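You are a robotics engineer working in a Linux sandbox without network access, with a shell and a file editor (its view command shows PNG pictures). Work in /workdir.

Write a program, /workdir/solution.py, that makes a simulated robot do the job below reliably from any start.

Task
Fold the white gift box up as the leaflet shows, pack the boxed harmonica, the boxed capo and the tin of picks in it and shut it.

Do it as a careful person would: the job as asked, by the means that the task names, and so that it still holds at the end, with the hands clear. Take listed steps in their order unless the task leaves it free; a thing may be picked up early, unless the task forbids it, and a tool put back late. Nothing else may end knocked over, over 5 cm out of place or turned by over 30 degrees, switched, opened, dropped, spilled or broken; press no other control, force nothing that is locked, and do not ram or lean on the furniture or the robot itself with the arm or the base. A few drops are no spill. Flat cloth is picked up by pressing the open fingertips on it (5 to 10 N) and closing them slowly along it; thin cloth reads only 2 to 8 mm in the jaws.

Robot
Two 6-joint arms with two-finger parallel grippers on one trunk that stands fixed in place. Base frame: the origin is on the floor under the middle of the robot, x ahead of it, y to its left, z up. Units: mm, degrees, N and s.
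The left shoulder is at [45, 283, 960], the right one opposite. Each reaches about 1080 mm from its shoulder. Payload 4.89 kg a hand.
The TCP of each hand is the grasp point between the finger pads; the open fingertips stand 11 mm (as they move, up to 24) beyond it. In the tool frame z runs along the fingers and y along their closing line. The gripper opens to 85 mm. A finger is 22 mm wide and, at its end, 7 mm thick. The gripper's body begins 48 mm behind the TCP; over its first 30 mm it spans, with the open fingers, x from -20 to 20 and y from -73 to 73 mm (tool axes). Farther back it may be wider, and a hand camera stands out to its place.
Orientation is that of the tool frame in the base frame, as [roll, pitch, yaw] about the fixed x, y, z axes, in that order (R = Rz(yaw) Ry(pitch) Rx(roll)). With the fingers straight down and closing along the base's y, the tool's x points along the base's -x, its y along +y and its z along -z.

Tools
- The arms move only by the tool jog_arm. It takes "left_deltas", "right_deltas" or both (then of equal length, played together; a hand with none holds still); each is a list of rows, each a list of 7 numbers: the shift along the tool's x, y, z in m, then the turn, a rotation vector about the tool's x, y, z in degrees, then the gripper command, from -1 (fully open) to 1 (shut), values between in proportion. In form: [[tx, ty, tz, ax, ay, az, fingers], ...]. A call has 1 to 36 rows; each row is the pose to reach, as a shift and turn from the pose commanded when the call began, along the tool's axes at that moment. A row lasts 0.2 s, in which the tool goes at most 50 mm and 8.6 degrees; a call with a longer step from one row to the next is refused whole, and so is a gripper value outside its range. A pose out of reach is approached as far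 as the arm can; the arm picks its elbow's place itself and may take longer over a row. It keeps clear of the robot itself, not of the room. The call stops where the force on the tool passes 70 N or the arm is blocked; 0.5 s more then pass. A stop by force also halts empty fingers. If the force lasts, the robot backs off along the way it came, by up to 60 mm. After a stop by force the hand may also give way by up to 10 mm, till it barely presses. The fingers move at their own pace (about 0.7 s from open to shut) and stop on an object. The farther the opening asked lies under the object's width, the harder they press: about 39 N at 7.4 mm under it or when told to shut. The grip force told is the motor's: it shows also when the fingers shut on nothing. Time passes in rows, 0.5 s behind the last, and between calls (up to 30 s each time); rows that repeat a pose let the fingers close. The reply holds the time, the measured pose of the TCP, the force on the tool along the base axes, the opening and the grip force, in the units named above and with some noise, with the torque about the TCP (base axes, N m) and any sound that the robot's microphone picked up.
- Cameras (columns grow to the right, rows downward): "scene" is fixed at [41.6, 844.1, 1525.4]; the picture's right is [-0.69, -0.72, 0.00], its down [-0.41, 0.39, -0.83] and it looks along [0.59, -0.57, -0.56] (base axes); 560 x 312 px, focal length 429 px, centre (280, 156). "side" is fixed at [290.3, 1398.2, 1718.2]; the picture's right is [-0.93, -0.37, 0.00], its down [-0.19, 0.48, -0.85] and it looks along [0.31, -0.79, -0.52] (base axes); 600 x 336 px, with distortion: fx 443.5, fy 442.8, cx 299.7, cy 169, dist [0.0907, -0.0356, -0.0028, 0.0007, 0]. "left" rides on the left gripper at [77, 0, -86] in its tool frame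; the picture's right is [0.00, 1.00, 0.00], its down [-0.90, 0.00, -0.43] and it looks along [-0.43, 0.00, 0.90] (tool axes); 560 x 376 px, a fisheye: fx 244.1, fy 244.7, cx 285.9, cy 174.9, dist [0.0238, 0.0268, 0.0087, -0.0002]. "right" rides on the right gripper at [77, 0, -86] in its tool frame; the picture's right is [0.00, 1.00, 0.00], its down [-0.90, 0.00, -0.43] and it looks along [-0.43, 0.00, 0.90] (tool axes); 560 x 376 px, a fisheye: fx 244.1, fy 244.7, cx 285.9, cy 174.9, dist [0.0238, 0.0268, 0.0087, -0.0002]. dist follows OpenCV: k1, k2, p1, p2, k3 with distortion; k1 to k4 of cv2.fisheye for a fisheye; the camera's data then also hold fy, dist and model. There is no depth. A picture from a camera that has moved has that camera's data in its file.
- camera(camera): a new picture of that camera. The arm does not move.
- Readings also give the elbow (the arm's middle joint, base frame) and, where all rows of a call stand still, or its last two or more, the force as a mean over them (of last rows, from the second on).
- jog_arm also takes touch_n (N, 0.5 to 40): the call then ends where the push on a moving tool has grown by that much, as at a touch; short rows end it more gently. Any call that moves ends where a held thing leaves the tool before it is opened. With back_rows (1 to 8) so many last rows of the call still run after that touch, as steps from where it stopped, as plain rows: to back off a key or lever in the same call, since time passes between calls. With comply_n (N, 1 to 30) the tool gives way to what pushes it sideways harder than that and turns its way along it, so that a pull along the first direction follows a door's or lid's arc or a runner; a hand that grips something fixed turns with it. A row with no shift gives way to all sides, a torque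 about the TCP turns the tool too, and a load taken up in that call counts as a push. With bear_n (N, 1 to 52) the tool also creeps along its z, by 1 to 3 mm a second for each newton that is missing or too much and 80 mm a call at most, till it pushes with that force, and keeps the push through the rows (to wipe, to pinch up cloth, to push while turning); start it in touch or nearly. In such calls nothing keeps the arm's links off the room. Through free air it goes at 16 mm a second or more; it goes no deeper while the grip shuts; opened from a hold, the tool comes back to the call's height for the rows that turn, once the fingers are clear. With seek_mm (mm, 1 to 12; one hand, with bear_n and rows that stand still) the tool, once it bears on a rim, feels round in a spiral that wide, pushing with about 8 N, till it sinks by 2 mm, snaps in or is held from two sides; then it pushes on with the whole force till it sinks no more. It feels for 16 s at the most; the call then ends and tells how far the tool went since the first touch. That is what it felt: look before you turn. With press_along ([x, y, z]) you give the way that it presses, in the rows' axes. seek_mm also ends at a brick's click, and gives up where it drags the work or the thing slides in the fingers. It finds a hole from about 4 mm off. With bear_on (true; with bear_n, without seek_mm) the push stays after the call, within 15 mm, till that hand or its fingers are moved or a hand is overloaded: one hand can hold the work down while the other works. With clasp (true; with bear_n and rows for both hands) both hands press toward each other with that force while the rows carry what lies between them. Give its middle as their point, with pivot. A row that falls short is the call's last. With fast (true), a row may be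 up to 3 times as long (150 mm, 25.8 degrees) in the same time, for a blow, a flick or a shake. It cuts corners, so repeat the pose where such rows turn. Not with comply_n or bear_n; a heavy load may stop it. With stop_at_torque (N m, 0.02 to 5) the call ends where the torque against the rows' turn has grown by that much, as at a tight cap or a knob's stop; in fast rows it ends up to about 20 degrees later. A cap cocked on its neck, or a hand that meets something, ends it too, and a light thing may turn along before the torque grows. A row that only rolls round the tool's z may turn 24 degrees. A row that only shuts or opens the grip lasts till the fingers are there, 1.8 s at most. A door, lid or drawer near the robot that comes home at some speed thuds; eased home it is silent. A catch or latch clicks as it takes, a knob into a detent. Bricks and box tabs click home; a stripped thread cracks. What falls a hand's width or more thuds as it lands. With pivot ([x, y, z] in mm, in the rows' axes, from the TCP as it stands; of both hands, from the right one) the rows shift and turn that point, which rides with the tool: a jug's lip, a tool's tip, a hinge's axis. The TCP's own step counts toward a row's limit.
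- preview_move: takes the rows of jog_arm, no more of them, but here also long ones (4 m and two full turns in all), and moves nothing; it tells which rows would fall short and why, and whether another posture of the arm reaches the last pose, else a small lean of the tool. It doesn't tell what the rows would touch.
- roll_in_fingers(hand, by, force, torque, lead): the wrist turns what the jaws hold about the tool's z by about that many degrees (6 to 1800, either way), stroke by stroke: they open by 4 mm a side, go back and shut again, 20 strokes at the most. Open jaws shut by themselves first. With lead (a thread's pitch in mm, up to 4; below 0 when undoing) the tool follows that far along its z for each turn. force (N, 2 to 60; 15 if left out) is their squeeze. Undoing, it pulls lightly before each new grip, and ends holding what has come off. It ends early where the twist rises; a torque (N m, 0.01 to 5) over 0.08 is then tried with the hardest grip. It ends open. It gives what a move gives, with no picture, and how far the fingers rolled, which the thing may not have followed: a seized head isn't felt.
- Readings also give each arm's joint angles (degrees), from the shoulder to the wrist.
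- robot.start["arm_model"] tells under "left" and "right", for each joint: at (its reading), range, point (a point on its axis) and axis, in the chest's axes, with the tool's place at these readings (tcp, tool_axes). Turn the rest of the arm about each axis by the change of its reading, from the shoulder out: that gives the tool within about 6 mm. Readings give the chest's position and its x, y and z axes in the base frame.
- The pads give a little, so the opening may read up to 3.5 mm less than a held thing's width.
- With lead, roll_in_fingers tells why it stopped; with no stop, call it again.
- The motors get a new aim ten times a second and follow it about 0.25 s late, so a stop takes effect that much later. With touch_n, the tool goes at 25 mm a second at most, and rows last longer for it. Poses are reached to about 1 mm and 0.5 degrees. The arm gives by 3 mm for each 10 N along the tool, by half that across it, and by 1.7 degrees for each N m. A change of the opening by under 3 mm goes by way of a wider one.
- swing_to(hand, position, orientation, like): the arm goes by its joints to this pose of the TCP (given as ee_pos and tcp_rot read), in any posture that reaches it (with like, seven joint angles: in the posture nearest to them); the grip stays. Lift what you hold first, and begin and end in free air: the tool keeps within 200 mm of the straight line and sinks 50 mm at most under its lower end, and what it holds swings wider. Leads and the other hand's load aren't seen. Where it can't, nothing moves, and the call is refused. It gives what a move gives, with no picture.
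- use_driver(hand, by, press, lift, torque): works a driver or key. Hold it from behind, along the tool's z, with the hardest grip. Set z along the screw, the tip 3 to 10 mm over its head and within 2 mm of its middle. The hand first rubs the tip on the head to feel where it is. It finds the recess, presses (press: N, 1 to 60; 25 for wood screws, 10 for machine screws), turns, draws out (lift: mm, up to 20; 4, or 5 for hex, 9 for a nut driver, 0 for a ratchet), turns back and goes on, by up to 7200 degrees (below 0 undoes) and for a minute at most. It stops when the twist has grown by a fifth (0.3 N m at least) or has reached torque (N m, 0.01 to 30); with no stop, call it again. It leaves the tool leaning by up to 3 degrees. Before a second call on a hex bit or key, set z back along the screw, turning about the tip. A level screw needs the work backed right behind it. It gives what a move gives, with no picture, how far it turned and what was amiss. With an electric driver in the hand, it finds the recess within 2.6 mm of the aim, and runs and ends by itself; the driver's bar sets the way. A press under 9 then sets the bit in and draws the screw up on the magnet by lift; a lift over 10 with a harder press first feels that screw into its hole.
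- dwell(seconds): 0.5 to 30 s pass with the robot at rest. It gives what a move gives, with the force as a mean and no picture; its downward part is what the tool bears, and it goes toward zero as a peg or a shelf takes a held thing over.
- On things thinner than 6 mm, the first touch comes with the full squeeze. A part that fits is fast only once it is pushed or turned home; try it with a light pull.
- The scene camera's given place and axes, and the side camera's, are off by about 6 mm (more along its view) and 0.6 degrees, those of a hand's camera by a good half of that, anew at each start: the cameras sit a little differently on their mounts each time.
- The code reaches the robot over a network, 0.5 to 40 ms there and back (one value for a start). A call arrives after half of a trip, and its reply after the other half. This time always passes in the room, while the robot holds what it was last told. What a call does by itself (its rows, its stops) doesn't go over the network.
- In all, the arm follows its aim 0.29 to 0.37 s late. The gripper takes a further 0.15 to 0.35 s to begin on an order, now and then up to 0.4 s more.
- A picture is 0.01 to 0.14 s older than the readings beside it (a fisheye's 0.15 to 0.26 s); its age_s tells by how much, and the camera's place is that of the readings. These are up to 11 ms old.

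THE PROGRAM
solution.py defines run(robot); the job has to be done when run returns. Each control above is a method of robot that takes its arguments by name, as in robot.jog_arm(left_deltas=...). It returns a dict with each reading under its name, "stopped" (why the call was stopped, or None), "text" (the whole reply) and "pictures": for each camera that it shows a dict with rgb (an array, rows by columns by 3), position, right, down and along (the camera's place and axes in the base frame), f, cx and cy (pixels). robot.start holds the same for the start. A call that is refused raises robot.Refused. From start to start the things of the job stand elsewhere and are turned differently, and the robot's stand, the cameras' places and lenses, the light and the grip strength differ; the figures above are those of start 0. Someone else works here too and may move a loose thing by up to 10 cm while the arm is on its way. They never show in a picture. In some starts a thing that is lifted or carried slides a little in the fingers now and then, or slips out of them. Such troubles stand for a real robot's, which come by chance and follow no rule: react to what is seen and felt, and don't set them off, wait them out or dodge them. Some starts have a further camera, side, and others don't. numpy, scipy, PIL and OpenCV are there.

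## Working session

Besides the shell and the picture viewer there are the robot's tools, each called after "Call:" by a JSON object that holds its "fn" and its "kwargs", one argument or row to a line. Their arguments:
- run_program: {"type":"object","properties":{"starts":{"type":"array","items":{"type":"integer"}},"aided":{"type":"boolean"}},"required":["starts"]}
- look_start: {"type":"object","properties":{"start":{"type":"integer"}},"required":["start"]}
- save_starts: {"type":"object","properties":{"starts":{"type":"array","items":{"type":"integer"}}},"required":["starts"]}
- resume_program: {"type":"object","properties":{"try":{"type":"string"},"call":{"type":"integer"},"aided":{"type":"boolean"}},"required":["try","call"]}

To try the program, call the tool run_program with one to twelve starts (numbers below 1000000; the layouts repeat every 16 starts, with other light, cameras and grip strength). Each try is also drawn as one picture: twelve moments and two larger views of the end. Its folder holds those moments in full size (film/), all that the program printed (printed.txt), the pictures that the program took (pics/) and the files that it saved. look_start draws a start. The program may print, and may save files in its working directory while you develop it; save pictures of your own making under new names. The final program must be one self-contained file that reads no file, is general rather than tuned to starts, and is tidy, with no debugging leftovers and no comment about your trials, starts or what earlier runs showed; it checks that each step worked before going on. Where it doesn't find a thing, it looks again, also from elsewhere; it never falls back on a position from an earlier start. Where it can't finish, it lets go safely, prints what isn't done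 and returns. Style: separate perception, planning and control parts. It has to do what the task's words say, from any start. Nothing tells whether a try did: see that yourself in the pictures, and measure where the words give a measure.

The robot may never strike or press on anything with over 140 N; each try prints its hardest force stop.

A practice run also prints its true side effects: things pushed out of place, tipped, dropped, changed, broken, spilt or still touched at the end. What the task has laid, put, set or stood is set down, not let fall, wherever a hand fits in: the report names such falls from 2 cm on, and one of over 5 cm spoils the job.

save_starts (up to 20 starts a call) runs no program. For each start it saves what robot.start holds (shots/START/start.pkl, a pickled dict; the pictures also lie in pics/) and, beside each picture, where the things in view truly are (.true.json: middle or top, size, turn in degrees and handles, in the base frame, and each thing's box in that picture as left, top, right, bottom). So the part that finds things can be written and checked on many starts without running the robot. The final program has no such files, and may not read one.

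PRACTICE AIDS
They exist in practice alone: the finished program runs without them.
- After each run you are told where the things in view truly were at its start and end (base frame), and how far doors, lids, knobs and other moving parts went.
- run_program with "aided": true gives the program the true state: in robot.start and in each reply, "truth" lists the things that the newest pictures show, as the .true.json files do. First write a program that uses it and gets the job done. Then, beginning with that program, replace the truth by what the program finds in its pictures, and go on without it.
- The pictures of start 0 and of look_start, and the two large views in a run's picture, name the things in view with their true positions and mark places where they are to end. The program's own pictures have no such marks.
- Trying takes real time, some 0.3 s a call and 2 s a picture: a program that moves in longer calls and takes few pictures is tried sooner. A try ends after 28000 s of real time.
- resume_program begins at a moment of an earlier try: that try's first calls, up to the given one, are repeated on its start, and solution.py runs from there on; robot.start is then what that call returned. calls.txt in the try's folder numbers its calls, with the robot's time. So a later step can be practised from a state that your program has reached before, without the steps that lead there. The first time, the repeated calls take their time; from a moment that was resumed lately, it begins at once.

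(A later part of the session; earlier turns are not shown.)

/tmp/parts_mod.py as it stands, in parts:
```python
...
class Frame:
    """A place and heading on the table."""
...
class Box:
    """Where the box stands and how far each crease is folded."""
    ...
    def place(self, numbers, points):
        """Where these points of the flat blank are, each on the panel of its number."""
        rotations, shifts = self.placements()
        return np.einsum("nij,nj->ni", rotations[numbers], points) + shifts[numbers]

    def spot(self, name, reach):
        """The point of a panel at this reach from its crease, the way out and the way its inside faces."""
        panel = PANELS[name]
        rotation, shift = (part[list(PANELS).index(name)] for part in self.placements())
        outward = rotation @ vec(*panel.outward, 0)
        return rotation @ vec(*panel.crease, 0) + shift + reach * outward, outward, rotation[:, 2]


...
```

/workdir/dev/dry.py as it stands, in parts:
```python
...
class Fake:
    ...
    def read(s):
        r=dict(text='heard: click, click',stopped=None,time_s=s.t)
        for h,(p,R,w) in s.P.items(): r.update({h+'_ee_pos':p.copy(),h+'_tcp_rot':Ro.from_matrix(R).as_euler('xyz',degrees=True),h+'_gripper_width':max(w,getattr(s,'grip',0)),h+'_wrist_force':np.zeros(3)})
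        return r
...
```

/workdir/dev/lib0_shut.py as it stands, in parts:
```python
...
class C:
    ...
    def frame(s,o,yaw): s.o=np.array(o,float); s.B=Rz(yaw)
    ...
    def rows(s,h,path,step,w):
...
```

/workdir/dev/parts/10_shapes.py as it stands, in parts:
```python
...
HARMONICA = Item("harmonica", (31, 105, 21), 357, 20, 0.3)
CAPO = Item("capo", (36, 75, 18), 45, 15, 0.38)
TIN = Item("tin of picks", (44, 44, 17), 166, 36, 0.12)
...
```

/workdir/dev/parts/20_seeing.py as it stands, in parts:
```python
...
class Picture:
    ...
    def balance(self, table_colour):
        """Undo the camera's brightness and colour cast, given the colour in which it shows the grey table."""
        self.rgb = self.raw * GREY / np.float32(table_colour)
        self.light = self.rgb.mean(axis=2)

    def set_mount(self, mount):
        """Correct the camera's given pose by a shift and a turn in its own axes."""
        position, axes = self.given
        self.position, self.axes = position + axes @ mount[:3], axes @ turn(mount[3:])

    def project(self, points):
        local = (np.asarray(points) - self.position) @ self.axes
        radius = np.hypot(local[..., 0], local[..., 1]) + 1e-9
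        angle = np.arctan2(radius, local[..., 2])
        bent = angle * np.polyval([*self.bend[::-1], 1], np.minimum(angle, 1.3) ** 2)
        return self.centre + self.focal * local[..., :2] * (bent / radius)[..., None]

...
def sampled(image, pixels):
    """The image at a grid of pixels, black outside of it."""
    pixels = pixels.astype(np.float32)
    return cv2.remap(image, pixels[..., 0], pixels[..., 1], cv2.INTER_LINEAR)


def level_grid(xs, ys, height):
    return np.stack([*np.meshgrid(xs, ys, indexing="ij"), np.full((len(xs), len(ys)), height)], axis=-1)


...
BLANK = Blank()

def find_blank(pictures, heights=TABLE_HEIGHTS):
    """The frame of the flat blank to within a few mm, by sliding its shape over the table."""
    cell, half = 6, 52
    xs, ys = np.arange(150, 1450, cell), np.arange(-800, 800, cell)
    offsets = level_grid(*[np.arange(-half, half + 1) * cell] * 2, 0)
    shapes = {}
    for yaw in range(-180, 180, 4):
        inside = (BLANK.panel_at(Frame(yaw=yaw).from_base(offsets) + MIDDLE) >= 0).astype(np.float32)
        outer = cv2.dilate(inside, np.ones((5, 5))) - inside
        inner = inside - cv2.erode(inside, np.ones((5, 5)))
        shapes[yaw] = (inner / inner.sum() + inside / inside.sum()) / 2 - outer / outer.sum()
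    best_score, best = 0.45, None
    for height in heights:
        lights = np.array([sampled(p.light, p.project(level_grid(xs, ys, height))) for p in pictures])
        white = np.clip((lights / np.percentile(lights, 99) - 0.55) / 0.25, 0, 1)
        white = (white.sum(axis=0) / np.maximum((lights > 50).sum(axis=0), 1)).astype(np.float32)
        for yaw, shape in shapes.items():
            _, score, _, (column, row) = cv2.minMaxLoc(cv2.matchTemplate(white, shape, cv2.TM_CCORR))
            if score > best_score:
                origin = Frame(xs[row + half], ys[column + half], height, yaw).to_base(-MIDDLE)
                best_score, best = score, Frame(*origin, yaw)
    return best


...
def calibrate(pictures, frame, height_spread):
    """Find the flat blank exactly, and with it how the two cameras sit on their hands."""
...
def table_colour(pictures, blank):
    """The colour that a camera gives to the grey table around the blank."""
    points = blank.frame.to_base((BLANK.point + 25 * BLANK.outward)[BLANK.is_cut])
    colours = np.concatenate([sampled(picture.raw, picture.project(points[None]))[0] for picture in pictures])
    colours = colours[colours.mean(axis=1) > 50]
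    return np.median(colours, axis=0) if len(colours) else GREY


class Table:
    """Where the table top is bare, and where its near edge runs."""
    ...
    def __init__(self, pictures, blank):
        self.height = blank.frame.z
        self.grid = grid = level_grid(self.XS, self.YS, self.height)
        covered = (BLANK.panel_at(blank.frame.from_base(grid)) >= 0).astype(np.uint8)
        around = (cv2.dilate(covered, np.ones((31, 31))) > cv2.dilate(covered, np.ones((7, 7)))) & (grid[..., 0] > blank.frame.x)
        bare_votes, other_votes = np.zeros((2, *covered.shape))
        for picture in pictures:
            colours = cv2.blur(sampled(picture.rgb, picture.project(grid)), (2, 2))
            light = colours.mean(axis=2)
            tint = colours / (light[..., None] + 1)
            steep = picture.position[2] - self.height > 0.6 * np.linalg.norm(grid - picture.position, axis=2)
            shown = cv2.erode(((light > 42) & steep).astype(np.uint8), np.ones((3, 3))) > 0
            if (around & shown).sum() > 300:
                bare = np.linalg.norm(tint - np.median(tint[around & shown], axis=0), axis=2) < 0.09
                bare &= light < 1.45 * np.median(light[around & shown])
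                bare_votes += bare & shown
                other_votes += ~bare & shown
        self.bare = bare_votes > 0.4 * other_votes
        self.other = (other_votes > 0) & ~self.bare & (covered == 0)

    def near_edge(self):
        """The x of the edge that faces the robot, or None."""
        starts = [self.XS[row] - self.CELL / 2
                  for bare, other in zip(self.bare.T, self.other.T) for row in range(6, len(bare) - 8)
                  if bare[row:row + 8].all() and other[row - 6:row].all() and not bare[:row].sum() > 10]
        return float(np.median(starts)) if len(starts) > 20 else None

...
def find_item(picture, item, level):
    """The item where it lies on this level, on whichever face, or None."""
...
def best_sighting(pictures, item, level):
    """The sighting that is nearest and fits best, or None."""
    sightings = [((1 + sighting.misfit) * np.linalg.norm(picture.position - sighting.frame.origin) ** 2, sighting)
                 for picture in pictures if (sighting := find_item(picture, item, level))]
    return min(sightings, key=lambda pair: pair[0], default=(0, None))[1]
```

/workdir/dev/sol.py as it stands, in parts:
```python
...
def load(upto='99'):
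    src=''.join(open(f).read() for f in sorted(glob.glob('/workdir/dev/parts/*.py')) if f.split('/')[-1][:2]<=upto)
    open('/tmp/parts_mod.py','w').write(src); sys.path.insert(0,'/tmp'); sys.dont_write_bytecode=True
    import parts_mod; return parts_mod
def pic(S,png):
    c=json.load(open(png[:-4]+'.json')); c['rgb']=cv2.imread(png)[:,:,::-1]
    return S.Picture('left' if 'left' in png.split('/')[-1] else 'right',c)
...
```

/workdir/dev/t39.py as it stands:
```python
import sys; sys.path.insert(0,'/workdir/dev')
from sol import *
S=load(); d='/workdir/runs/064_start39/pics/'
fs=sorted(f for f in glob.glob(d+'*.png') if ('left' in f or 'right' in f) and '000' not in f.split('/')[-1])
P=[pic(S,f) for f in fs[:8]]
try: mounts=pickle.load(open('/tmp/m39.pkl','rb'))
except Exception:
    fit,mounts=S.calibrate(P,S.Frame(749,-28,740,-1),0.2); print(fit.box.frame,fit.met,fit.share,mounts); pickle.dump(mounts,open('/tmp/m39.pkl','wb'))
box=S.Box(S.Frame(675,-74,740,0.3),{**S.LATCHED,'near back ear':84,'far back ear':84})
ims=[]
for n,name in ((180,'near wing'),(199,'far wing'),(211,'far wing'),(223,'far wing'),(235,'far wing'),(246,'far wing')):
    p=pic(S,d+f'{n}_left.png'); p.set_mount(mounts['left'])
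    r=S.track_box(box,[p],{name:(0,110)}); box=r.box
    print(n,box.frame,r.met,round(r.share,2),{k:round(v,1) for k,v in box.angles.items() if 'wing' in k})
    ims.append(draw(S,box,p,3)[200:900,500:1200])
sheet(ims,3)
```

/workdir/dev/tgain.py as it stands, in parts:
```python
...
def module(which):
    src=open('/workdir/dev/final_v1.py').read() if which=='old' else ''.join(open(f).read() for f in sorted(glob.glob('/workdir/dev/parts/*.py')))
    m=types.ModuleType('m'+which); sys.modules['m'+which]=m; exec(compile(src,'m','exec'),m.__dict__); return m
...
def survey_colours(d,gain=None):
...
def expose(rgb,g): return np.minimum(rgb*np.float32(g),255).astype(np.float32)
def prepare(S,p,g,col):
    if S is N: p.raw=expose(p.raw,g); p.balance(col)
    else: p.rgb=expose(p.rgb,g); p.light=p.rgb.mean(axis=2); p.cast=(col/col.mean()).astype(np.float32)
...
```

```bash
cd /workdir && python3 - <<'EOF'
p='dev/parts/20_seeing.py'; s=open(p).read()
old='''        lights = np.array([sampled(p.light, p.project(level_grid(xs, ys, height))) for p in pictures])
        white = np.clip((lights / np.percentile(lights, 99) - 0.55) / 0.25, 0, 1)
        white = (white.sum(axis=0) / np.maximum((lights > 50).sum(axis=0), 1)).astype(np.float32)
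'''
new='''        white, shown = np.sum([white_spots(picture, level_grid(xs, ys, height)) for picture in pictures], axis=0)
        white = (white / np.maximum(shown, 1)).astype(np.float32)
'''
assert old in s; s=s.replace(old,new)
s=s.replace('''def find_blank(pictures''','''def white_spots(picture, points):
    """How white the picture is at these points, from 0 for the table to 1 for card, and which of them it shows."""
    light = sampled(picture.rgb.min(axis=2), picture.project(points))
    grey, white = np.percentile(light[light > 0.15 * light.max()], (50, 99))
    return np.clip(2 * (light - grey) / (white - grey + 1) - 0.3, 0, 1), light > 0.4 * grey


def find_blank(pictures''')
open(p,'w').write(s)
EOF
cat > dev/tsurvey.py <<'EOF'
# tsurvey.py LEVEL RUNS... : the survey's perception with the table's brightness scaled to LEVEL
import sys; sys.path.insert(0,'/workdir/dev')
from tgain import *
S=N; level=float(sys.argv[1]); mt=cv2.minMaxLoc; best=[0]
def spy(a): r=mt(a); best[0]=max(best[0],r[1]); return r
cv2.minMaxLoc=spy
for d in [d for a in sys.argv[2:] for d in sorted(glob.glob('/workdir/runs/'+a+'*'))]:
    c0=survey_colours(d); g={h:level/c0[h].mean() if level else 1 for h in c0}
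    T={}
    for n,c,t in pickle.load(open(d+'/truths.pkl','rb'))[:8]: T.update(t)
    fs=[f for f in sorted(glob.glob(d+'/pics/*.png')) if 'left' in f[-12:] or 'right' in f[-12:]]
    P=[pic(S,f) for f in fs[2:10]+fs[:2]]
    for p in P: p.raw=expose(p.raw,g[p.hand]); p.balance(S.GREY)
    best[0]=0; fr=S.find_blank(P[:2]); b=T['white gift box']
    if not fr: print(d[-11:],'NO BLANK',best); continue
    f1,_=S.calibrate(P[:8],fr,10); 
    f,m=S.calibrate(P[:8],S.Frame(f1.box.frame.x,f1.box.frame.y,740,f1.box.frame.yaw),.2); F=f.box.frame
    col={h:S.table_colour([p for p in P[:8] if p.hand==h],f.box) for h in S.HANDS}
    for p in P: p.set_mount(m[p.hand]); p.balance(col[p.hand])
    tb=S.Table(P,f.box); out=[]
    for it in S.ITEMS:
        s=S.best_sighting(P,it,740); x=[v for k,v in T.items() if it.name in k]
        out.append('%s'%(s and x and '%.1f/%.1f'%(np.hypot(s.frame.x-x[0]['centre'][0],s.frame.y-x[0]['centre'][1]),s.misfit)))
    print(d[-11:],'score %.2f rough %.0f z%.0f'%(best[0],np.hypot(fr.x-b['centre'][0],fr.y-b['centre'][1]),fr.z),'z1 %.1f fine %.1f share %.2f'%(f1.box.frame.z,np.hypot(F.x-b['centre'][0],F.y-b['centre'][1]),f.share),'edge',tb.near_edge(),'bare',tb.bare.sum(),*out,flush=True)
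EOF
(python3 dev/tsurvey.py 0 054 > /tmp/s0.txt 2>&1; python3 dev/tsurvey.py 65 054 > /tmp/s65.txt 2>&1) & python3 dev/tsurvey.py 190 054 > /tmp/s190.txt 2>&1; wait; for k in 0 190 65; do echo == $k; cat /tmp/s$k.txt; done
```

```text
== 0
054_start20 score 0.71 rough 9 z740 z1 736.8 fine 0.5 share 0.96 edge 674.0 bare 26983 0.2/0.7 0.7/0.6 1.0/0.7
054_start27 score 0.73 rough 4 z740 z1 740.0 fine 1.3 share 0.96 edge 622.0 bare 29741 1.8/0.9 1.4/0.7 0.4/0.6
054_start28 score 0.78 rough 4 z740 z1 738.3 fine 0.8 share 0.97 edge 574.0 bare 31120 1.6/0.9 2.1/0.6 2.1/1.1
054_start29 score 0.78 rough 4 z740 z1 738.8 fine 0.9 share 0.97 edge 574.0 bare 30796 0.9/0.4 1.6/0.5 1.3/0.7
054_start30 score 0.71 rough 7 z740 z1 741.7 fine 1.1 share 0.95 edge 622.0 bare 28512 1.3/0.9 0.9/0.7 0.4/0.6
054_start32 score 0.77 rough 4 z760 z1 737.8 fine 0.4 share 0.97 edge 674.0 bare 28158 1.8/1.1 1.0/0.5 1.1/0.6
054_start33 score 0.74 rough 6 z740 z1 737.4 fine 1.2 share 0.92 edge 722.0 bare 24872 0.2/0.6 1.4/0.8 0.7/0.5
054_start34 score 0.80 rough 4 z740 z1 739.7 fine 0.4 share 0.96 edge 622.0 bare 28187 1.2/1.1 1.3/0.5 0.2/0.8
054_start35 score 0.70 rough 4 z740 z1 740.8 fine 0.1 share 0.98 edge 574.0 bare 30726 0.8/0.8 0.4/0.6 0.3/0.7
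054_start36 score 0.75 rough 4 z740 z1 738.8 fine 0.4 share 0.95 edge 674.0 bare 27144 2.1/0.7 2.5/0.5 1.3/0.8
054_start37 score 0.65 rough 6 z740 z1 738.2 fine 0.8 share 0.98 edge 622.0 bare 29162 1.4/0.7 0.8/0.5 0.8/0.7
054_start38 score 0.76 rough 7 z740 z1 738.5 fine 0.4 share 0.96 edge 574.0 bare 29073 0.6/0.6 1.3/0.5 1.4/0.6
== 190
054_start20 score 0.61 rough 8 z760 z1 738.5 fine 0.4 share 0.95 edge 674.0 bare 35843 0.9/0.7 0.6/0.6 0.7/0.8
054_start27 score 0.61 rough 9 z760 z1 741.2 fine 1.5 share 0.95 edge 622.0 bare 29750 1.8/0.9 1.7/0.7 0.6/0.7
054_start28 score 0.59 rough 4 z740 z1 738.6 fine 0.7 share 0.95 edge 574.0 bare 31306 1.3/0.9 1.9/0.6 2.9/1.1
054_start29 score 0.63 rough 2 z740 z1 738.6 fine 0.8 share 0.96 edge 574.0 bare 44692 0.7/0.4 1.0/0.6 1.1/0.8
054_start30 score 0.49 rough 6 z760 z1 742.6 fine 0.8 share 0.91 edge 622.0 bare 40197 1.3/0.9 1.1/0.7 0.8/0.6
054_start32 score 0.61 rough 9 z760 z1 737.5 fine 0.5 share 0.96 edge 674.0 bare 37160 1.6/1.1 1.1/0.5 1.8/0.9
054_start33 score 0.57 rough 9 z760 z1 738.6 fine 1.1 share 0.94 edge 722.0 bare 32426 0.5/0.6 1.4/0.8 1.2/0.6
054_start34 score 0.69 rough 4 z740 z1 740.1 fine 0.2 share 0.96 edge 622.0 bare 28391 1.8/1.1 2.1/0.5 0.5/0.9
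054_start35 score 0.50 rough 6 z740 z1 740.9 fine 0.3 share 0.97 edge 574.0 bare 43230 0.8/0.8 0.3/0.6 0.8/0.7
054_start36 score 0.57 rough 4 z740 z1 739.3 fine 0.6 share 0.95 edge 674.0 bare 37080 1.9/0.7 2.1/0.5 1.8/0.9
054_start37 score 0.48 rough 0 z760 z1 738.9 fine 1.1 share 0.98 edge 622.0 bare 39909 0.9/0.7 0.8/0.5 0.9/0.7
054_start38 score 0.61 rough 4 z740 z1 738.8 fine 0.6 share 0.95 edge 574.0 bare 42009 0.3/0.6 1.2/0.5 0.1/0.9
== 65
054_start20 score 0.71 rough 9 z740 z1 736.9 fine 0.5 share 0.96 edge 674.0 bare 26917 0.2/0.7 0.7/0.6 1.0/0.7
054_start27 score 0.73 rough 4 z740 z1 740.1 fine 1.3 share 0.96 edge 622.0 bare 29655 1.5/0.7 1.6/0.7 0.4/0.6
054_start28 score 0.78 rough 4 z740 z1 738.3 fine 0.8 share 0.98 edge 574.0 bare 31040 1.6/0.9 2.0/0.6 2.0/1.1
054_start29 score 0.78 rough 4 z740 z1 738.8 fine 0.9 share 0.97 edge 574.0 bare 30796 1.0/0.4 1.6/0.5 1.3/0.7
054_start30 score 0.71 rough 7 z740 z1 741.6 fine 1.1 share 0.94 edge 622.0 bare 28320 1.3/0.9 0.9/0.7 0.4/0.6
054_start32 score 0.77 rough 4 z760 z1 738.1 fine 0.4 share 0.96 edge 674.0 bare 28153 1.7/1.0 1.0/0.5 1.1/0.6
054_start33 score 0.74 rough 6 z740 z1 737.3 fine 1.2 share 0.91 edge 722.0 bare 24844 0.1/0.6 1.4/0.8 0.7/0.5
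054_start34 score 0.80 rough 4 z740 z1 739.6 fine 0.4 share 0.96 edge 622.0 bare 28172 1.4/1.0 1.3/0.5 0.2/0.6
054_start35 score 0.70 rough 4 z740 z1 741.0 fine 0.1 share 0.97 edge 574.0 bare 30662 0.8/0.8 0.4/0.6 0.5/0.7
054_start36 score 0.75 rough 4 z740 z1 738.6 fine 0.5 share 0.95 edge 674.0 bare 27056 2.0/0.6 2.5/0.5 1.9/0.9
054_start37 score 0.65 rough 6 z740 z1 738.5 fine 0.8 share 0.97 edge 622.0 bare 29089 1.5/0.8 0.8/0.5 0.8/0.7
054_start38 score 0.76 rough 7 z740 z1 738.6 fine 0.4 share 0.96 edge 574.0 bare 29067 0.6/0.6 1.3/0.5 1.4/0.6
```

```bash
cd /workdir && python3 - <<'EOF'
p='dev/parts/20_seeing.py'; s=open(p).read()
s=s.replace("best_score, best = 0.45, None","best_score, best = 0.4, None")
s=s.replace("bare &= light < 1.45 * np.median(light[around & shown])","bare &= light < min(1.45 * np.median(light[around & shown]), 0.93 * picture.light.max())")
open(p,'w').write(s)
EOF
cat > dev/titem2.py <<'EOF'
import sys; sys.path.insert(0,'/workdir/dev')
from tgain import *
level=float(sys.argv[2]); S=N if sys.argv[1]=='new' else module('old'); rows=[]
for d in [d for a in sys.argv[3:] for d in sorted(glob.glob('/workdir/runs/'+a+'*'))]:
    c0=survey_colours(d); g={h:level/c0[h].mean() if level else 1 for h in c0}; col=survey_colours(d,g)
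    T=[t for t in pickle.load(open(d+'/truths.pkl','rb')) if t[1] in('left','right')]
    F=[f for f in sorted(glob.glob(d+'/pics/*.png')) if ('left' in f[-12:] or 'right' in f[-12:]) and '/000_' not in f]
    st=pickle.load(open(d+'/state1.pkl','rb'))[1]; assert len(T)==len(F)
    for (n,cam,t),f in list(zip(T,F))[-22:]:
        p=pic(S,f); p.set_mount(st['mounts'][cam]); prepare(S,p,g[cam],col[cam])
        for it in S.ITEMS:
            x=[v for k,v in t.items() if it.name in k]; inbox=bool(x and x[0]['centre'][2]-740-it.size[2]/2>1.5)
            s=S.find_item(p,it,740+2.8*inbox)
            if x:
                c=np.array(x[0]['centre'],float); px=p.project(c); dist=np.linalg.norm(c-p.position)
                rows.append((d[-10:],f[-13:-4],it.name[:3],int(dist),px.round().astype(int).tolist(),s and round(s.misfit,1),s and round(float(np.hypot(s.frame.x-c[0],s.frame.y-c[1])),1),inbox))
            elif s: rows.append((d[-10:],f[-13:-4],it.name[:3],-1,None,round(s.misfit,1),(round(s.frame.x),round(s.frame.y)),False))
for nm in('tin','har','cap'):
  for inbox in (0,1):
    R=[r for r in rows if r[2]==nm and 0<r[3]<400 and r[7]==inbox and 60<r[4][0]<500 and 25<r[4][1]<260]
    m=[r[5] for r in R if r[5] is not None]; e=[r[6] for r in R if r[5] is not None]
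    print(sys.argv[1],level,nm,'inbox',inbox,'n',len(R),'found',len(m),'misfit',np.percentile(m,[10,50,90,100]).round(1),'err',np.percentile(e,[50,90,100]).round(1))
print('ghosts',[r[:7] for r in rows if r[3]<0])
EOF
(python3 dev/titem2.py old 0 054 > /tmp/i1.txt 2>&1; python3 dev/titem2.py new 190 054 > /tmp/i3.txt 2>&1; python3 dev/titem2.py new 65 054 > /tmp/i4.txt 2>&1 ) & (python3 dev/titem2.py new 0 054 > /tmp/i2.txt 2>&1; python3 dev/tsurvey.py 190 054_start2 > /tmp/s190.txt 2>&1); wait; cat /tmp/i[1-4].txt /tmp/s190.txt
```

```text
old 0.0 tin inbox 0 n 33 found 32 misfit [0.5 0.7 1.2 2.4] err [0.9 1.7 2.1]
old 0.0 tin inbox 1 n 89 found 76 misfit [1.  1.1 1.3 1.5] err [1.1 2.2 2.9]
old 0.0 har inbox 0 n 43 found 40 misfit [0.4 0.5 1.2 1.4] err [0.7 1.4 1.8]
old 0.0 har inbox 1 n 64 found 50 misfit [0.5 0.5 0.6 0.7] err [0.7 1.3 1.9]
old 0.0 cap inbox 0 n 26 found 26 misfit [0.3 0.4 0.5 0.5] err [ 0.8  1.5 20.1]
old 0.0 cap inbox 1 n 38 found 26 misfit [0.6 0.6 0.8 1.4] err [0.7 1.5 3.4]
ghosts []
new 0.0 tin inbox 0 n 33 found 32 misfit [0.5 0.7 1.2 2.4] err [0.9 1.7 2.1]
new 0.0 tin inbox 1 n 89 found 76 misfit [1.  1.1 1.3 1.4] err [1.1 2.2 2.8]
new 0.0 har inbox 0 n 43 found 40 misfit [0.3 0.5 1.2 1.4] err [0.7 1.3 1.8]
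new 0.0 har inbox 1 n 64 found 50 misfit [0.5 0.5 0.6 0.7] err [0.7 1.3 1.9]
new 0.0 cap inbox 0 n 26 found 26 misfit [0.4 0.4 0.5 0.5] err [ 0.8  1.5 20.1]
new 0.0 cap inbox 1 n 38 found 26 misfit [0.6 0.6 0.8 1.4] err [0.7 1.5 3.4]
ghosts []
new 190.0 tin inbox 0 n 33 found 31 misfit [0.4 0.7 1.1 1.9] err [0.9 1.7 2.1]
new 190.0 tin inbox 1 n 89 found 76 misfit [0.9 1.1 1.4 1.7] err [1.  2.2 2.8]
new 190.0 har inbox 0 n 43 found 40 misfit [0.3 0.5 1.1 1.4] err [0.7 1.3 1.8]
new 190.0 har inbox 1 n 64 found 50 misfit [0.4 0.6 0.7 0.8] err [0.8 1.3 1.8]
new 190.0 cap inbox 0 n 26 found 25 misfit [0.4 0.5 0.6 0.7] err [ 1.   1.7 20.1]
new 190.0 cap inbox 1 n 38 found 22 misfit [0.8 0.9 1.  1.8] err [0.8 2.4 3.4]
ghosts []
new 65.0 tin inbox 0 n 33 found 32 misfit [0.5 0.7 1.2 2.2] err [1.  1.6 2.1]
new 65.0 tin inbox 1 n 89 found 76 misfit [1.  1.1 1.3 1.4] err [1.1 2.2 2.8]
new 65.0 har inbox 0 n 43 found 40 misfit [0.4 0.5 1.1 1.4] err [0.7 1.3 1.8]
new 65.0 har inbox 1 n 64 found 50 misfit [0.5 0.5 0.6 0.7] err [0.8 1.3 2. ]
new 65.0 cap inbox 0 n 26 found 26 misfit [0.4 0.4 0.5 0.5] err [ 0.8  1.5 20.1]
new 65.0 cap inbox 1 n 38 found 26 misfit [0.6 0.6 0.8 1.4] err [0.8 1.5 3.4]
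ghosts []
054_start20 score 0.61 rough 8 z760 z1 738.5 fine 0.4 share 0.95 edge 674.0 bare 27183 0.9/0.7 0.6/0.6 0.7/0.8
054_start27 score 0.61 rough 9 z760 z1 741.2 fine 1.5 share 0.95 edge 622.0 bare 29712 1.8/0.9 1.7/0.7 0.6/0.7
054_start28 score 0.59 rough 4 z740 z1 738.6 fine 0.7 share 0.95 edge 574.0 bare 31221 1.3/0.9 1.9/0.6 2.9/1.1
054_start29 score 0.63 rough 2 z740 z1 738.6 fine 0.8 share 0.96 edge 574.0 bare 31333 0.7/0.4 1.0/0.6 1.1/0.8
```

```bash
cd /workdir && sed -i 's/CAPO = Item("capo", (36, 75, 18), 45, 15, 0.38)/CAPO = Item("capo", (36, 75, 18), 50, 20, 0.38)/' dev/parts/10_shapes.py && (python3 dev/titem2.py new 190 054 > /tmp/i3.txt 2>&1 & python3 dev/titem2.py new 0 054 052 > /tmp/i2.txt 2>&1; wait); grep -h "cap\|ghost" /tmp/i2.txt /tmp/i3.txt; cat dev/parts/30_planning.py dev/parts/40_hands.py
```

```text
new 0.0 cap inbox 0 n 57 found 55 misfit [0.3 0.4 0.5 0.8] err [ 0.6  1.4 20.1]
new 0.0 cap inbox 1 n 73 found 50 misfit [0.5 0.6 0.8 1.6] err [0.9 2.2 5.1]
ghosts []
new 190.0 cap inbox 0 n 26 found 26 misfit [0.4 0.5 0.6 0.7] err [ 1.   1.6 20.1]
new 190.0 cap inbox 1 n 38 found 26 misfit [0.8 0.9 1.  1.8] err [0.7 1.9 3.4]
ghosts []
# ---------------------------------------------------------------------------- planning

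TIP = 24  # from the TCP to the end of the shut fingers
FINGER = 11  # half of a finger's width
PAD_GIVE = 0.9  # by which a fingertip sinks in at a light touch
FULL_OPENING = 85
EDGE_TO_MIDDLE = 95  # so that the near side and wing overhang the table and can be lifted from below
WORK_ROOM = ((30, -232, 386), (180, -150, 300))  # half width, front and back of what the fingers need
PACKED_AT = {TIN: (19, 45), HARMONICA: (-27, 0), CAPO: (25, -28)}


def attitude(yaw=0, x=0, y=0):
    """Fingers down and turned by yaw, then leaned about x and about y."""
    return turn(y * Y) @ turn(x * X) @ turn(yaw * UP) @ DOWN


def lengthwise(hand, lean=0):
    """Fingers closing across the box, with the camera and any lean toward the arm's own side."""
    return attitude(-90 * SIDE_OF[hand], -lean * SIDE_OF[hand])


def heading(axes):
    """The yaw of an attitude."""
    return np.degrees(np.arctan2(-axes[1, 0], -axes[0, 0]))


def spare_reach(hand, tip, axes):
    """How much farther the arm could stretch at this pose in the base frame."""
    side, fingers = SIDE_OF[hand], axes[:, 2]
    wrist = tip - 266 * fingers - vec(60, 420 * side, 960)
    heading = np.degrees(np.arctan2(wrist[1], wrist[0]) + side * np.arcsin(134 / np.hypot(*wrist[:2])))
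    ahead = vec(cos(heading), sin(heading), 0)
    wrist = wrist - 100 * unit(np.cross(fingers, np.cross(UP, ahead)))
    return 817 - np.hypot(wrist @ ahead, wrist[2])


def lean_to_reach(hand, frame, tip, axes):
    """By how much the fingers have to point away from the robot for the arm to get there."""
    return next((lean for lean in range(30)
                 if spare_reach(hand, frame.to_base(tip), turn(-lean * Y) @ frame.axes @ axes) > 10), 30)


def within_reach(hand, frame, tip, axes):
    return frame.axes.T @ turn(-lean_to_reach(hand, frame, tip, axes) * Y) @ frame.axes @ axes


def against(point, normal, axes):
    """Where the tip is when the shut fingers just touch a face at this point."""
    corners = np.array([(x, side * y, z) for x in (-FINGER, FINGER) for side in (-1, 1)
                        for y, z in ((6.5, 0), (11, -6))]) @ axes.T
    heights = corners @ normal
    weights = np.exp(heights.min() - heights)
    contact = weights @ corners / weights.sum()
    return point - contact + normal * (contact @ normal - heights.min())


def behind(box, name, reach, axes):
    """The pose at which the shut fingers touch a panel's outside."""
    point, _, inside = box.spot(name, reach)
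    return against(point - CARD / 2 * inside, -inside, axes), axes


def finger_length(opening):
    """How far the fingers end beyond the TCP."""
    return 11 + 57 * (np.sqrt(1 - (opening / 114 - 0.1045) ** 2) - 0.766)


def length_of(name):
    panel = PANELS[name]
    return max((np.array(panel.outline) - panel.crease) @ panel.outward)


def bending_tip(name, angle, slant):
    """Where a finger that leans out by slant has to be to hold a panel of the flat blank at this angle."""
    crease, out, _ = Box(Frame()).spot(name, 0)
    way, outside = out * cos(angle) + UP * sin(angle), out * sin(angle) - UP * cos(angle)
    shaft, face = out * sin(slant) + UP * cos(slant), out * cos(slant) - UP * sin(slant)
    if angle <= 90 - slant:
        corner = crease + (length_of(name) - 1.5) * way + CARD / 2 * outside - 10 * shaft
    else:
        corner = crease + (length_of(name) - 9) * way + CARD / 2 * outside + UP
    tip = corner + FINGER * face
    return tip if slant > 20 else np.maximum(tip, vec(-np.inf, -np.inf, 4.4))


def ear_tip(side, end, angle, axes):
    """Where the fingers have to be to hold the ear of a standing side at this angle."""
    way, outside = vec(-side * sin(angle), end * cos(angle), 0), vec(side * cos(angle), end * sin(angle), 0)
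    girth = np.abs(outside @ axes) @ vec(FINGER, 8.5, 0)
    return vec(81.5 * side, 83 * end, 7.5) + 34 * way + (CARD / 2 + girth) * outside


def front_angles(wall, roll):
    """The front wall at this angle, with the inner wall rolled by that much over its two creases."""
    return {"front wall": wall, "wall top": 0.55 * roll, "inner wall": 0.45 * roll}


def rolling_pad(box, wall, roll):
    """Where the end of an upright finger has to be to hold the front like that."""
    box = box.with_angles(front_angles(wall, roll))
    if wall + roll > 90:
        return behind(box, "inner wall", 36, DOWN)[0]
    edge, _, inside = box.spot("inner wall", 48)
    return np.maximum(edge - CARD / 2 * inside - vec(0, 11, 18), vec(-np.inf, -np.inf, 1.5))


def pad_at(end, point, opening, axes=DOWN):
    """The pose of the hand whose finger toward the box's front or back ends at this point."""
    return point + axes @ vec(0, -end * opening / 2, TIP - finger_length(opening)), axes, opening


def straddling(box, lid, opening=80):
    """The open hand across the back corner: one finger behind the back wall, the other on the lid."""
    lower = vec(0, 86.5 + CARD / 2, 37)
    crease, way, inside = box.with_angles({"back wall": 90, "lid": lid}).spot("lid", 0)
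    gap = crease - CARD / 2 * inside - lower
    across = gap + way * (np.sqrt((gap @ way) ** 2 - gap @ gap + opening ** 2) - gap @ way)
    axes = attitude(x=-np.degrees(np.arctan2(across[2], -across[1])))
    return lower + across / 2 + axes[:, 2] * (TIP - finger_length(opening)), axes, opening


def frames_between(start, end, count):
    return [start.moved(*share * (end.origin - start.origin)[:2], share * wrap(end.yaw - start.yaw))
            for share in np.linspace(0, 1, count)]


def is_square(frame, goal):
    return abs(frame.x - goal.x) < 3.5 and abs(frame.yaw) < 1.2


def strokes(start, goal):
    """Where the pushes end that take the flat blank to its goal: one runs along it, one squares it."""
    middle = start.to_base(MIDDLE)
    squared = Frame(goal.x, middle[1] + (goal.x - middle[0]) * np.tan(np.radians(start.yaw / 2)) - MIDDLE[1], goal.z)
    shift = start.axes[:2, 1] * (goal.y - squared.y)
    if np.linalg.norm(shift) < 9:
        return [] if is_square(start, goal) else [squared]
    if is_square(start, goal):
        return [start.moved(*shift)]
    return [start.moved(*shift), goal] if middle[0] + shift[0] > goal.x - 25 else [squared, goal]


def pushers(start, end):
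    """For each hand that takes part in a stroke, where its tip touches the blank's rim, and the way out there."""
    x, y, _ = start.from_base(end.origin)
    if abs(x) < 0.1 and start.yaw == end.yaw:
        return {"right": (vec(0, -202.5, 0), -Y)} if y > 0 else {"left": (vec(0, 353.5, 0), Y)}
    rims = {}
    for hand, (half_width, along) in zip(HANDS, ((121, 237), (132.7, -55))):
        way = (end.to_base(along * Y) - start.to_base(along * Y)) @ (start.axes + end.axes)[:, 0]
        side = FAR if way < 0 else NEAR
        rims[hand] = vec(side * (half_width + FINGER), along, 0), side * X
    return rims


def footprint(sighting, beside, ahead):
    """Points that cover an item's foot and a margin beside it and off its ends."""
    half_width, half_length = sighting.size[0] / 2 + beside, sighting.size[1] / 2 + ahead
    points = level_grid(np.linspace(-half_width, half_width, 7), np.linspace(-half_length, half_length, 11), 0)
    return sighting.frame.to_base(points.reshape(-1, 3))


def in_the_way(points, start, end):
    """For each point, whether the blank passes over it on its way or the fingers need that place."""
    x, y, _ = end.from_base(points).T
    needed = [(np.abs(x) < half_width) & (front < y) & (y < back) for half_width, front, back in WORK_ROOM]
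    ends = strokes(start, end)
    for before, after in zip([start, *ends], ends):
        fingers = [tip + 5 * out for tip, out in pushers(before, after).values()]
        for frame in frames_between(before, after, 8):
            local = frame.from_base(points)
            needed += [BLANK.panel_at(local) >= 0, *(np.abs(local - tip)[:, :2].max(axis=1) < 18 for tip in fingers)]
    return np.any(needed, axis=0)


def items_in_the_way(places, start, end):
    return [item for item, place in places.items() if in_the_way(footprint(place, 8, 8), start, end).any()]


def choose_work_place(table, edge, blank, places):
    """Squarely at the table's edge, clear of other things, and where the fewest items have to give way."""
    others = table.things_besides(places.values(), edge)

    def cost(frame):
        return 3 * in_the_way(others, blank, frame).sum() + 100 * len(items_in_the_way(places, blank, frame)) + abs(frame.y + 80)

    return min((Frame(edge + EDGE_TO_MIDDLE, y, blank.z) for y in range(-115, -49, 5)), key=cost)


def choose_aside(hand, place, room, start, end):
    """The nearest bare spot within reach where an item is out of the way."""
    shifts = level_grid(*[np.arange(-200, 201, 10)] * 2, 0).reshape(-1, 3)
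    for shift in sorted(shifts, key=np.linalg.norm):
        aside = Sighting(place.frame.moved(*shift[:2]), place.size)
        if (room(footprint(aside, 20, 8)).min() > 4 and not in_the_way(footprint(aside, 18, 18), start, end).any()
                and lean_to_reach(hand, aside.frame, 6 * UP, DOWN) < 4):
            return aside
    return None


def is_in_box(place, box):
    return bool((np.abs(box.frame.from_base(place.frame.origin)[:2]) < 85).all())


def lies_well(place, box):
    """Whether an item is on the box's floor and clear of the wings' way down."""
    return bool((np.abs(box.frame.from_base(place.corners())) < (72, 77, 48)).all())


def hand_for(place, box):
    return "left" if box.frame.from_base(place.frame.origin)[1] > 90 else "right"


def choose_grip(hand, place, room):
    """The item's frame and size as the hand takes it: the fingers close along that frame's x."""
    width, length, height = place.size
    turns = (0, 90) if width == length else (0,)
    frame = max((place.frame.moved(yaw=more) for more in turns),
                key=lambda frame: min(room(frame.to_base(np.outer((-1, 1), X) * (width / 2 + 14))).min(), 20))
    middle = 45 * SIDE_OF[hand]
    return Sighting(frame.moved(yaw=middle + wrap(frame.yaw - middle, 180) - frame.yaw), place.size)


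def lid_summit(box):
    """The highest point of the lid with its wings and flap."""
    points = box.place(BLANK.panel, BLANK.point)
    return points[points[:, 2].argmax()]


# ---------------------------------------------------------------------------- control

TRIES = 4
ROW_TIME = 0.2
ROWS_PER_CALL = 36
ROW_TURN = 8.3


class Hands:
    """Leads the fingertips along paths and reads what they feel.

    A path is a list of (tip, axes) or (tip, axes, opening) in some frame. The tip is where the
    fingers end when they are shut.
    """

    def __init__(self, robot):
        self.robot = robot
        self.reading = robot.start
        self.aim = {hand: self.pose(hand) for hand in HANDS}
        self.opening = {hand: min(self.width(hand), FULL_OPENING) for hand in HANDS}
        self.clicks = 0

    def pose(self, hand, frame=Frame()):
        axes = Rotation.from_euler("xyz", self.reading[f"{hand}_tcp_rot"], degrees=True).as_matrix()
        tip = self.reading[f"{hand}_ee_pos"] + TIP * axes[:, 2]
        return frame.from_base(tip), frame.axes.T @ axes

    def tip(self, hand, frame=Frame()):
        return self.pose(hand, frame)[0]

    def force(self, hand, frame=Frame()):
        force = self.reading.get(f"{hand}_mean force", self.reading[f"{hand}_wrist_force"])
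        return np.asarray(force) @ frame.axes

    def width(self, hand):
        return self.reading[f"{hand}_gripper_width"]

    def move(self, hand, frame, path, **options):
        return self.move_together(frame, {hand: path}, **options)

    def move_together(self, frame, paths, speed=200, rest=0, carrying=False, **feel):
        """Play the paths side by side, then rest for some rows. True unless a touch or a lost load ended them."""
        steps = self._steps(frame, paths, speed * ROW_TIME)
        steps += steps[-1:] * rest
        while steps:
            part = steps[:ROWS_PER_CALL]
            rows = {f"{hand}_deltas": [self._row(hand, *step[hand]) for step in part] for hand in paths}
            self._take(self.robot.jog_arm(**rows, **feel))
            stopped = self.reading["stopped"]
            for hand in paths:
                tip, axes, self.opening[hand] = part[-1][hand]
                self.aim[hand] = self.pose(hand) if stopped or "bear_n" in feel else (tip, axes)
            self._trust_free_hands()
            if not stopped:
                steps = steps[ROWS_PER_CALL:]
            elif "left the tool" in stopped and not carrying:  # only card that slid off the fingers
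                played = re.search(r"in row (\d+)", self.reading["text"])
                steps = steps[int(played[1]) if played else len(part):] or steps[-1:]
                steps = self._steps(Frame(), {hand: [step[hand] for step in steps] for hand in paths}, 1.1 * speed * ROW_TIME)
            else:
                return False
        return True

    def stay(self, hand, rows=3, opening=None, **feel):
        """Keep the pose, to feel the mean force or to work the fingers."""
        opening = self.opening[hand] if opening is None else opening
        return self.move(hand, Frame(), [(*self.aim[hand], opening)], rest=rows - 1, **feel)

    def wait(self, seconds):
        while seconds > 0:
            self._take(self.robot.dwell(seconds=float(np.clip(seconds, 0.5, 30))))
            seconds -= 30

    def _take(self, reading):
        self.reading = reading
        self.clicks += sum(line.count("click") for line in reading["text"].splitlines() if line.startswith("heard"))

    def _trust_free_hands(self):
        """A hand that nothing pushes is where it was told to be, whatever the bookkeeping says."""
        for hand in HANDS:
            force = np.linalg.norm(self.force(hand))
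            if force < 2.5 and np.linalg.norm(self.tip(hand) - self.aim[hand][0]) > 1 + force:
                self.aim[hand] = self.pose(hand)

    def _steps(self, frame, paths, stride):
        now = {hand: (*self.aim[hand], self.opening[hand]) for hand in paths}
        steps = []
        for index in range(max(map(len, paths.values()))):
            goal = {}
            for hand, path in paths.items():
                tip, axes, *opening = path[min(index, len(path) - 1)]
                goal[hand] = (frame.to_base(tip), frame.axes @ axes, opening[0] if opening else now[hand][2])
            shift = {hand: goal[hand][0] - now[hand][0] for hand in paths}
            twist = {hand: turn_between(now[hand][1], goal[hand][1]) for hand in paths}
            count = 1 + int(max(max(np.linalg.norm(shift[hand]) / stride, np.linalg.norm(twist[hand]) / ROW_TURN)
                                for hand in paths))
            for share in np.arange(1, count + 1) / count:
                steps.append({hand: (now[hand][0] + share * shift[hand], now[hand][1] @ turn(share * twist[hand]),
                                     goal[hand][2]) for hand in paths})
            now = goal
        return steps

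    def _row(self, hand, tip, axes, opening):
        tip0, axes0 = self.aim[hand]
        shift = (tip - TIP * axes[:, 2] - tip0 + TIP * axes0[:, 2]) @ axes0
        fingers = np.clip(1 - 2 * opening / FULL_OPENING, -1, 1)
        return [float(value) for value in (*shift / 1000, *turn_between(axes0, axes), fingers)]
```

```bash
cd /workdir && python3 - <<'EOF'
p='dev/parts/30_planning.py'; s=open(p).read()
s=s.replace("    width, length, height = place.size\n    turns","    width, length, _ = place.size\n    turns"); open(p,'w').write(s)
p='dev/parts/55_folding.py'; s=open(p).read()
s=s.replace("    crease, out, _ = Box(Frame()).spot(name, 0)\n    side, sideways","    out = Box(Frame()).spot(name, 0)[1]\n    side, sideways"); open(p,'w').write(s)
p='dev/parts/20_seeing.py'; s=open(p).read()
s=s.replace("trial","guess"); open(p,'w').write(s)
p='dev/t39.py'; s=open(p).read()
s=s.replace("box=S.Box(S.Frame(675","for p in P: p.set_mount(mounts[p.hand])\ncol=S.table_colour([p for p in P if p.hand=='left'],S.Box(S.Frame(749.5,-28.8,740,-1.1))); print(col)\nbox=S.Box(S.Frame(675").replace("p.set_mount(mounts['left'])","p.set_mount(mounts['left']); p.balance(col)"); open(p,'w').write(s)
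EOF
python3 dev/t39.py | sed 's/np.float64//g'; dev/b final; python3 dev/unused.py
```

```text
[174.9375  168.50781 167.78125]
180 Frame(x=(672.789796062149), y=(-74.78783972820173), z=740.0, yaw=(-0.3451790837626689)) 231 0.78 {'near wing': (93.4)}
199 Frame(x=(675.0193978195491), y=(-74.10028990452778), z=740.0, yaw=(0.3475024109659549)) 233 0.72 {'near wing': (93.9), 'far wing': (93.4)}
211 Frame(x=(675.9761118931074), y=(-73.60998102742931), z=740.0, yaw=(0.4436308908459263)) 235 0.79 {'near wing': (93.9), 'far wing': (99.0)}
223 Frame(x=(676.1621653628412), y=(-73.50430888577047), z=740.0, yaw=(0.47218492435281495)) 235 0.78 {'near wing': (93.8), 'far wing': (99.0)}
235 Frame(x=(676.7798147262188), y=(-73.31895165033936), z=740.0, yaw=(0.5485860637574381)) 234 0.77 {'near wing': (93.9), 'far wing': (99.0)}
246 Frame(x=(676.7531921812518), y=(-73.61392631328552), z=740.0, yaw=(0.4814764637235692)) 228 0.78 {'near wing': (93.9), 'far wing': (99.6)}
unused ['run']
undefined ['trouble']
longest 138 lines 1722
[]
```

Call:
{"fn": "save_starts", "kwargs": {
  "starts": [1000,1001,1002,1003,1004,1005,1006,1007,1008,1009,1010,1011,1012,1013,1014,1015,1016,1017,1018,1019]
}}

```text
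shots/1000: start.pkl, pics/000_scene.true.json, pics/000_right.true.json, pics/000_left.true.json, pics/000_side.true.json
shots/1001: start.pkl, pics/000_scene.true.json, pics/000_right.true.json, pics/000_left.true.json, pics/000_side.true.json
shots/1002: start.pkl, pics/000_scene.true.json, pics/000_right.true.json, pics/000_left.true.json, pics/000_side.true.json
shots/1003: start.pkl, pics/000_scene.true.json, pics/000_right.true.json, pics/000_left.true.json, pics/000_side.true.json
shots/1004: start.pkl, pics/000_scene.true.json, pics/000_right.true.json, pics/000_left.true.json, pics/000_side.true.json
shots/1005: start.pkl, pics/000_scene.true.json, pics/000_right.true.json, pics/000_left.true.json, pics/000_side.true.json
shots/1006: start.pkl, pics/000_scene.true.json, pics/000_right.true.json, pics/000_left.true.json, pics/000_side.true.json
shots/1007: start.pkl, pics/000_scene.true.json, pics/000_right.true.json, pics/000_left.true.json, pics/000_side.true.json
shots/1008: start.pkl, pics/000_scene.true.json, pics/000_right.true.json, pics/000_left.true.json, pics/000_side.true.json
shots/1009: start.pkl, pics/000_scene.true.json, pics/000_right.true.json, pics/000_left.true.json, pics/000_side.true.json
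shots/1010: start.pkl, pics/000_scene.true.json, pics/000_right.true.json, pics/000_left.true.json, pics/000_side.true.json
shots/1011: start.pkl, pics/000_scene.true.json, pics/000_right.true.json, pics/000_left.true.json, pics/000_side.true.json
shots/1012: start.pkl, pics/000_scene.true.json, pics/000_right.true.json, pics/000_left.true.json, pics/000_side.true.json
shots/1013: start.pkl, pics/000_scene.true.json, pics/000_right.true.json, pics/000_left.true.json, pics/000_side.true.json
shots/1014: start.pkl, pics/000_scene.true.json, pics/000_right.true.json, pics/000_left.true.json, pics/000_side.true.json
shots/1015: start.pkl, pics/000_scene.true.json, pics/000_right.true.json, pics/000_left.true.json, pics/000_side.true.json
shots/1016: start.pkl, pics/000_scene.true.json, pics/000_right.true.json, pics/000_left.true.json, pics/000_side.true.json
shots/1017: start.pkl, pics/000_scene.true.json, pics/000_right.true.json, pics/000_left.true.json, pics/000_side.true.json
shots/1018: start.pkl, pics/000_scene.true.json, pics/000_right.true.json, pics/000_left.true.json, pics/000_side.true.json
shots/1019: start.pkl, pics/000_scene.true.json, pics/000_right.true.json, pics/000_left.true.json, pics/000_side.true.json
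```

Call:
{"fn": "save_starts", "kwargs": {
  "starts": [1020,1021,1022,1023,1024,1025,1026,1027,1028,1029,1030,1031,1032,1033,1034,1035,1036,1037,1038,1039]
}}

```text
shots/1020: start.pkl, pics/000_scene.true.json, pics/000_right.true.json, pics/000_left.true.json, pics/000_side.true.json
shots/1021: start.pkl, pics/000_scene.true.json, pics/000_right.true.json, pics/000_left.true.json, pics/000_side.true.json
shots/1022: start.pkl, pics/000_scene.true.json, pics/000_right.true.json, pics/000_left.true.json, pics/000_side.true.json
shots/1023: start.pkl, pics/000_scene.true.json, pics/000_right.true.json, pics/000_left.true.json, pics/000_side.true.json
shots/1024: start.pkl, pics/000_scene.true.json, pics/000_right.true.json, pics/000_left.true.json, pics/000_side.true.json
shots/1025: start.pkl, pics/000_scene.true.json, pics/000_right.true.json, pics/000_left.true.json, pics/000_side.true.json
shots/1026: start.pkl, pics/000_scene.true.json, pics/000_right.true.json, pics/000_left.true.json, pics/000_side.true.json
shots/1027: start.pkl, pics/000_scene.true.json, pics/000_right.true.json, pics/000_left.true.json, pics/000_side.true.json
shots/1028: start.pkl, pics/000_scene.true.json, pics/000_right.true.json, pics/000_left.true.json, pics/000_side.true.json
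shots/1029: start.pkl, pics/000_scene.true.json, pics/000_right.true.json, pics/000_left.true.json, pics/000_side.true.json
shots/1030: start.pkl, pics/000_scene.true.json, pics/000_right.true.json, pics/000_left.true.json, pics/000_side.true.json
shots/1031: start.pkl, pics/000_scene.true.json, pics/000_right.true.json, pics/000_left.true.json, pics/000_side.true.json
shots/1032: start.pkl, pics/000_scene.true.json, pics/000_right.true.json, pics/000_left.true.json, pics/000_side.true.json
shots/1033: start.pkl, pics/000_scene.true.json, pics/000_right.true.json, pics/000_left.true.json, pics/000_side.true.json
shots/1034: start.pkl, pics/000_scene.true.json, pics/000_right.true.json, pics/000_left.true.json, pics/000_side.true.json
shots/1035: start.pkl, pics/000_scene.true.json, pics/000_right.true.json, pics/000_left.true.json, pics/000_side.true.json
shots/1036: start.pkl, pics/000_scene.true.json, pics/000_right.true.json, pics/000_left.true.json, pics/000_side.true.json
shots/1037: start.pkl, pics/000_scene.true.json, pics/000_right.true.json, pics/000_left.true.json, pics/000_side.true.json
shots/1038: start.pkl, pics/000_scene.true.json, pics/000_right.true.json, pics/000_left.true.json, pics/000_side.true.json
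shots/1039: start.pkl, pics/000_scene.true.json, pics/000_right.true.json, pics/000_left.true.json, pics/000_side.true.json
```

Call:
{"fn": "save_starts", "kwargs": {
  "starts": [1040,1041,1042,1043,1044,1045,1046,1047,1048,1049,1050,1051,1052,1053,1054,1055,1056,1057,1058,1059]
}}

```text
shots/1040: start.pkl, pics/000_scene.true.json, pics/000_right.true.json, pics/000_left.true.json, pics/000_side.true.json
shots/1041: start.pkl, pics/000_scene.true.json, pics/000_right.true.json, pics/000_left.true.json, pics/000_side.true.json
shots/1042: start.pkl, pics/000_scene.true.json, pics/000_right.true.json, pics/000_left.true.json, pics/000_side.true.json
shots/1043: start.pkl, pics/000_scene.true.json, pics/000_right.true.json, pics/000_left.true.json, pics/000_side.true.json
shots/1044: start.pkl, pics/000_scene.true.json, pics/000_right.true.json, pics/000_left.true.json, pics/000_side.true.json
shots/1045: start.pkl, pics/000_scene.true.json, pics/000_right.true.json, pics/000_left.true.json, pics/000_side.true.json
shots/1046: start.pkl, pics/000_scene.true.json, pics/000_right.true.json, pics/000_left.true.json, pics/000_side.true.json
shots/1047: start.pkl, pics/000_scene.true.json, pics/000_right.true.json, pics/000_left.true.json, pics/000_side.true.json
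shots/1048: start.pkl, pics/000_scene.true.json, pics/000_right.true.json, pics/000_left.true.json, pics/000_side.true.json
shots/1049: start.pkl, pics/000_scene.true.json, pics/000_right.true.json, pics/000_left.true.json, pics/000_side.true.json
shots/1050: start.pkl, pics/000_scene.true.json, pics/000_right.true.json, pics/000_left.true.json, pics/000_side.true.json
shots/1051: start.pkl, pics/000_scene.true.json, pics/000_right.true.json, pics/000_left.true.json, pics/000_side.true.json
shots/1052: start.pkl, pics/000_scene.true.json, pics/000_right.true.json, pics/000_left.true.json, pics/000_side.true.json
shots/1053: start.pkl, pics/000_scene.true.json, pics/000_right.true.json, pics/000_left.true.json, pics/000_side.true.json
shots/1054: start.pkl, pics/000_scene.true.json, pics/000_right.true.json, pics/000_left.true.json, pics/000_side.true.json
shots/1055: start.pkl, pics/000_scene.true.json, pics/000_right.true.json, pics/000_left.true.json, pics/000_side.true.json
shots/1056: start.pkl, pics/000_scene.true.json, pics/000_right.true.json, pics/000_left.true.json, pics/000_side.true.json
shots/1057: start.pkl, pics/000_scene.true.json, pics/000_right.true.json, pics/000_left.true.json, pics/000_side.true.json
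shots/1058: start.pkl, pics/000_scene.true.json, pics/000_right.true.json, pics/000_left.true.json, pics/000_side.true.json
shots/1059: start.pkl, pics/000_scene.true.json, pics/000_right.true.json, pics/000_left.true.json, pics/000_side.true.json
```

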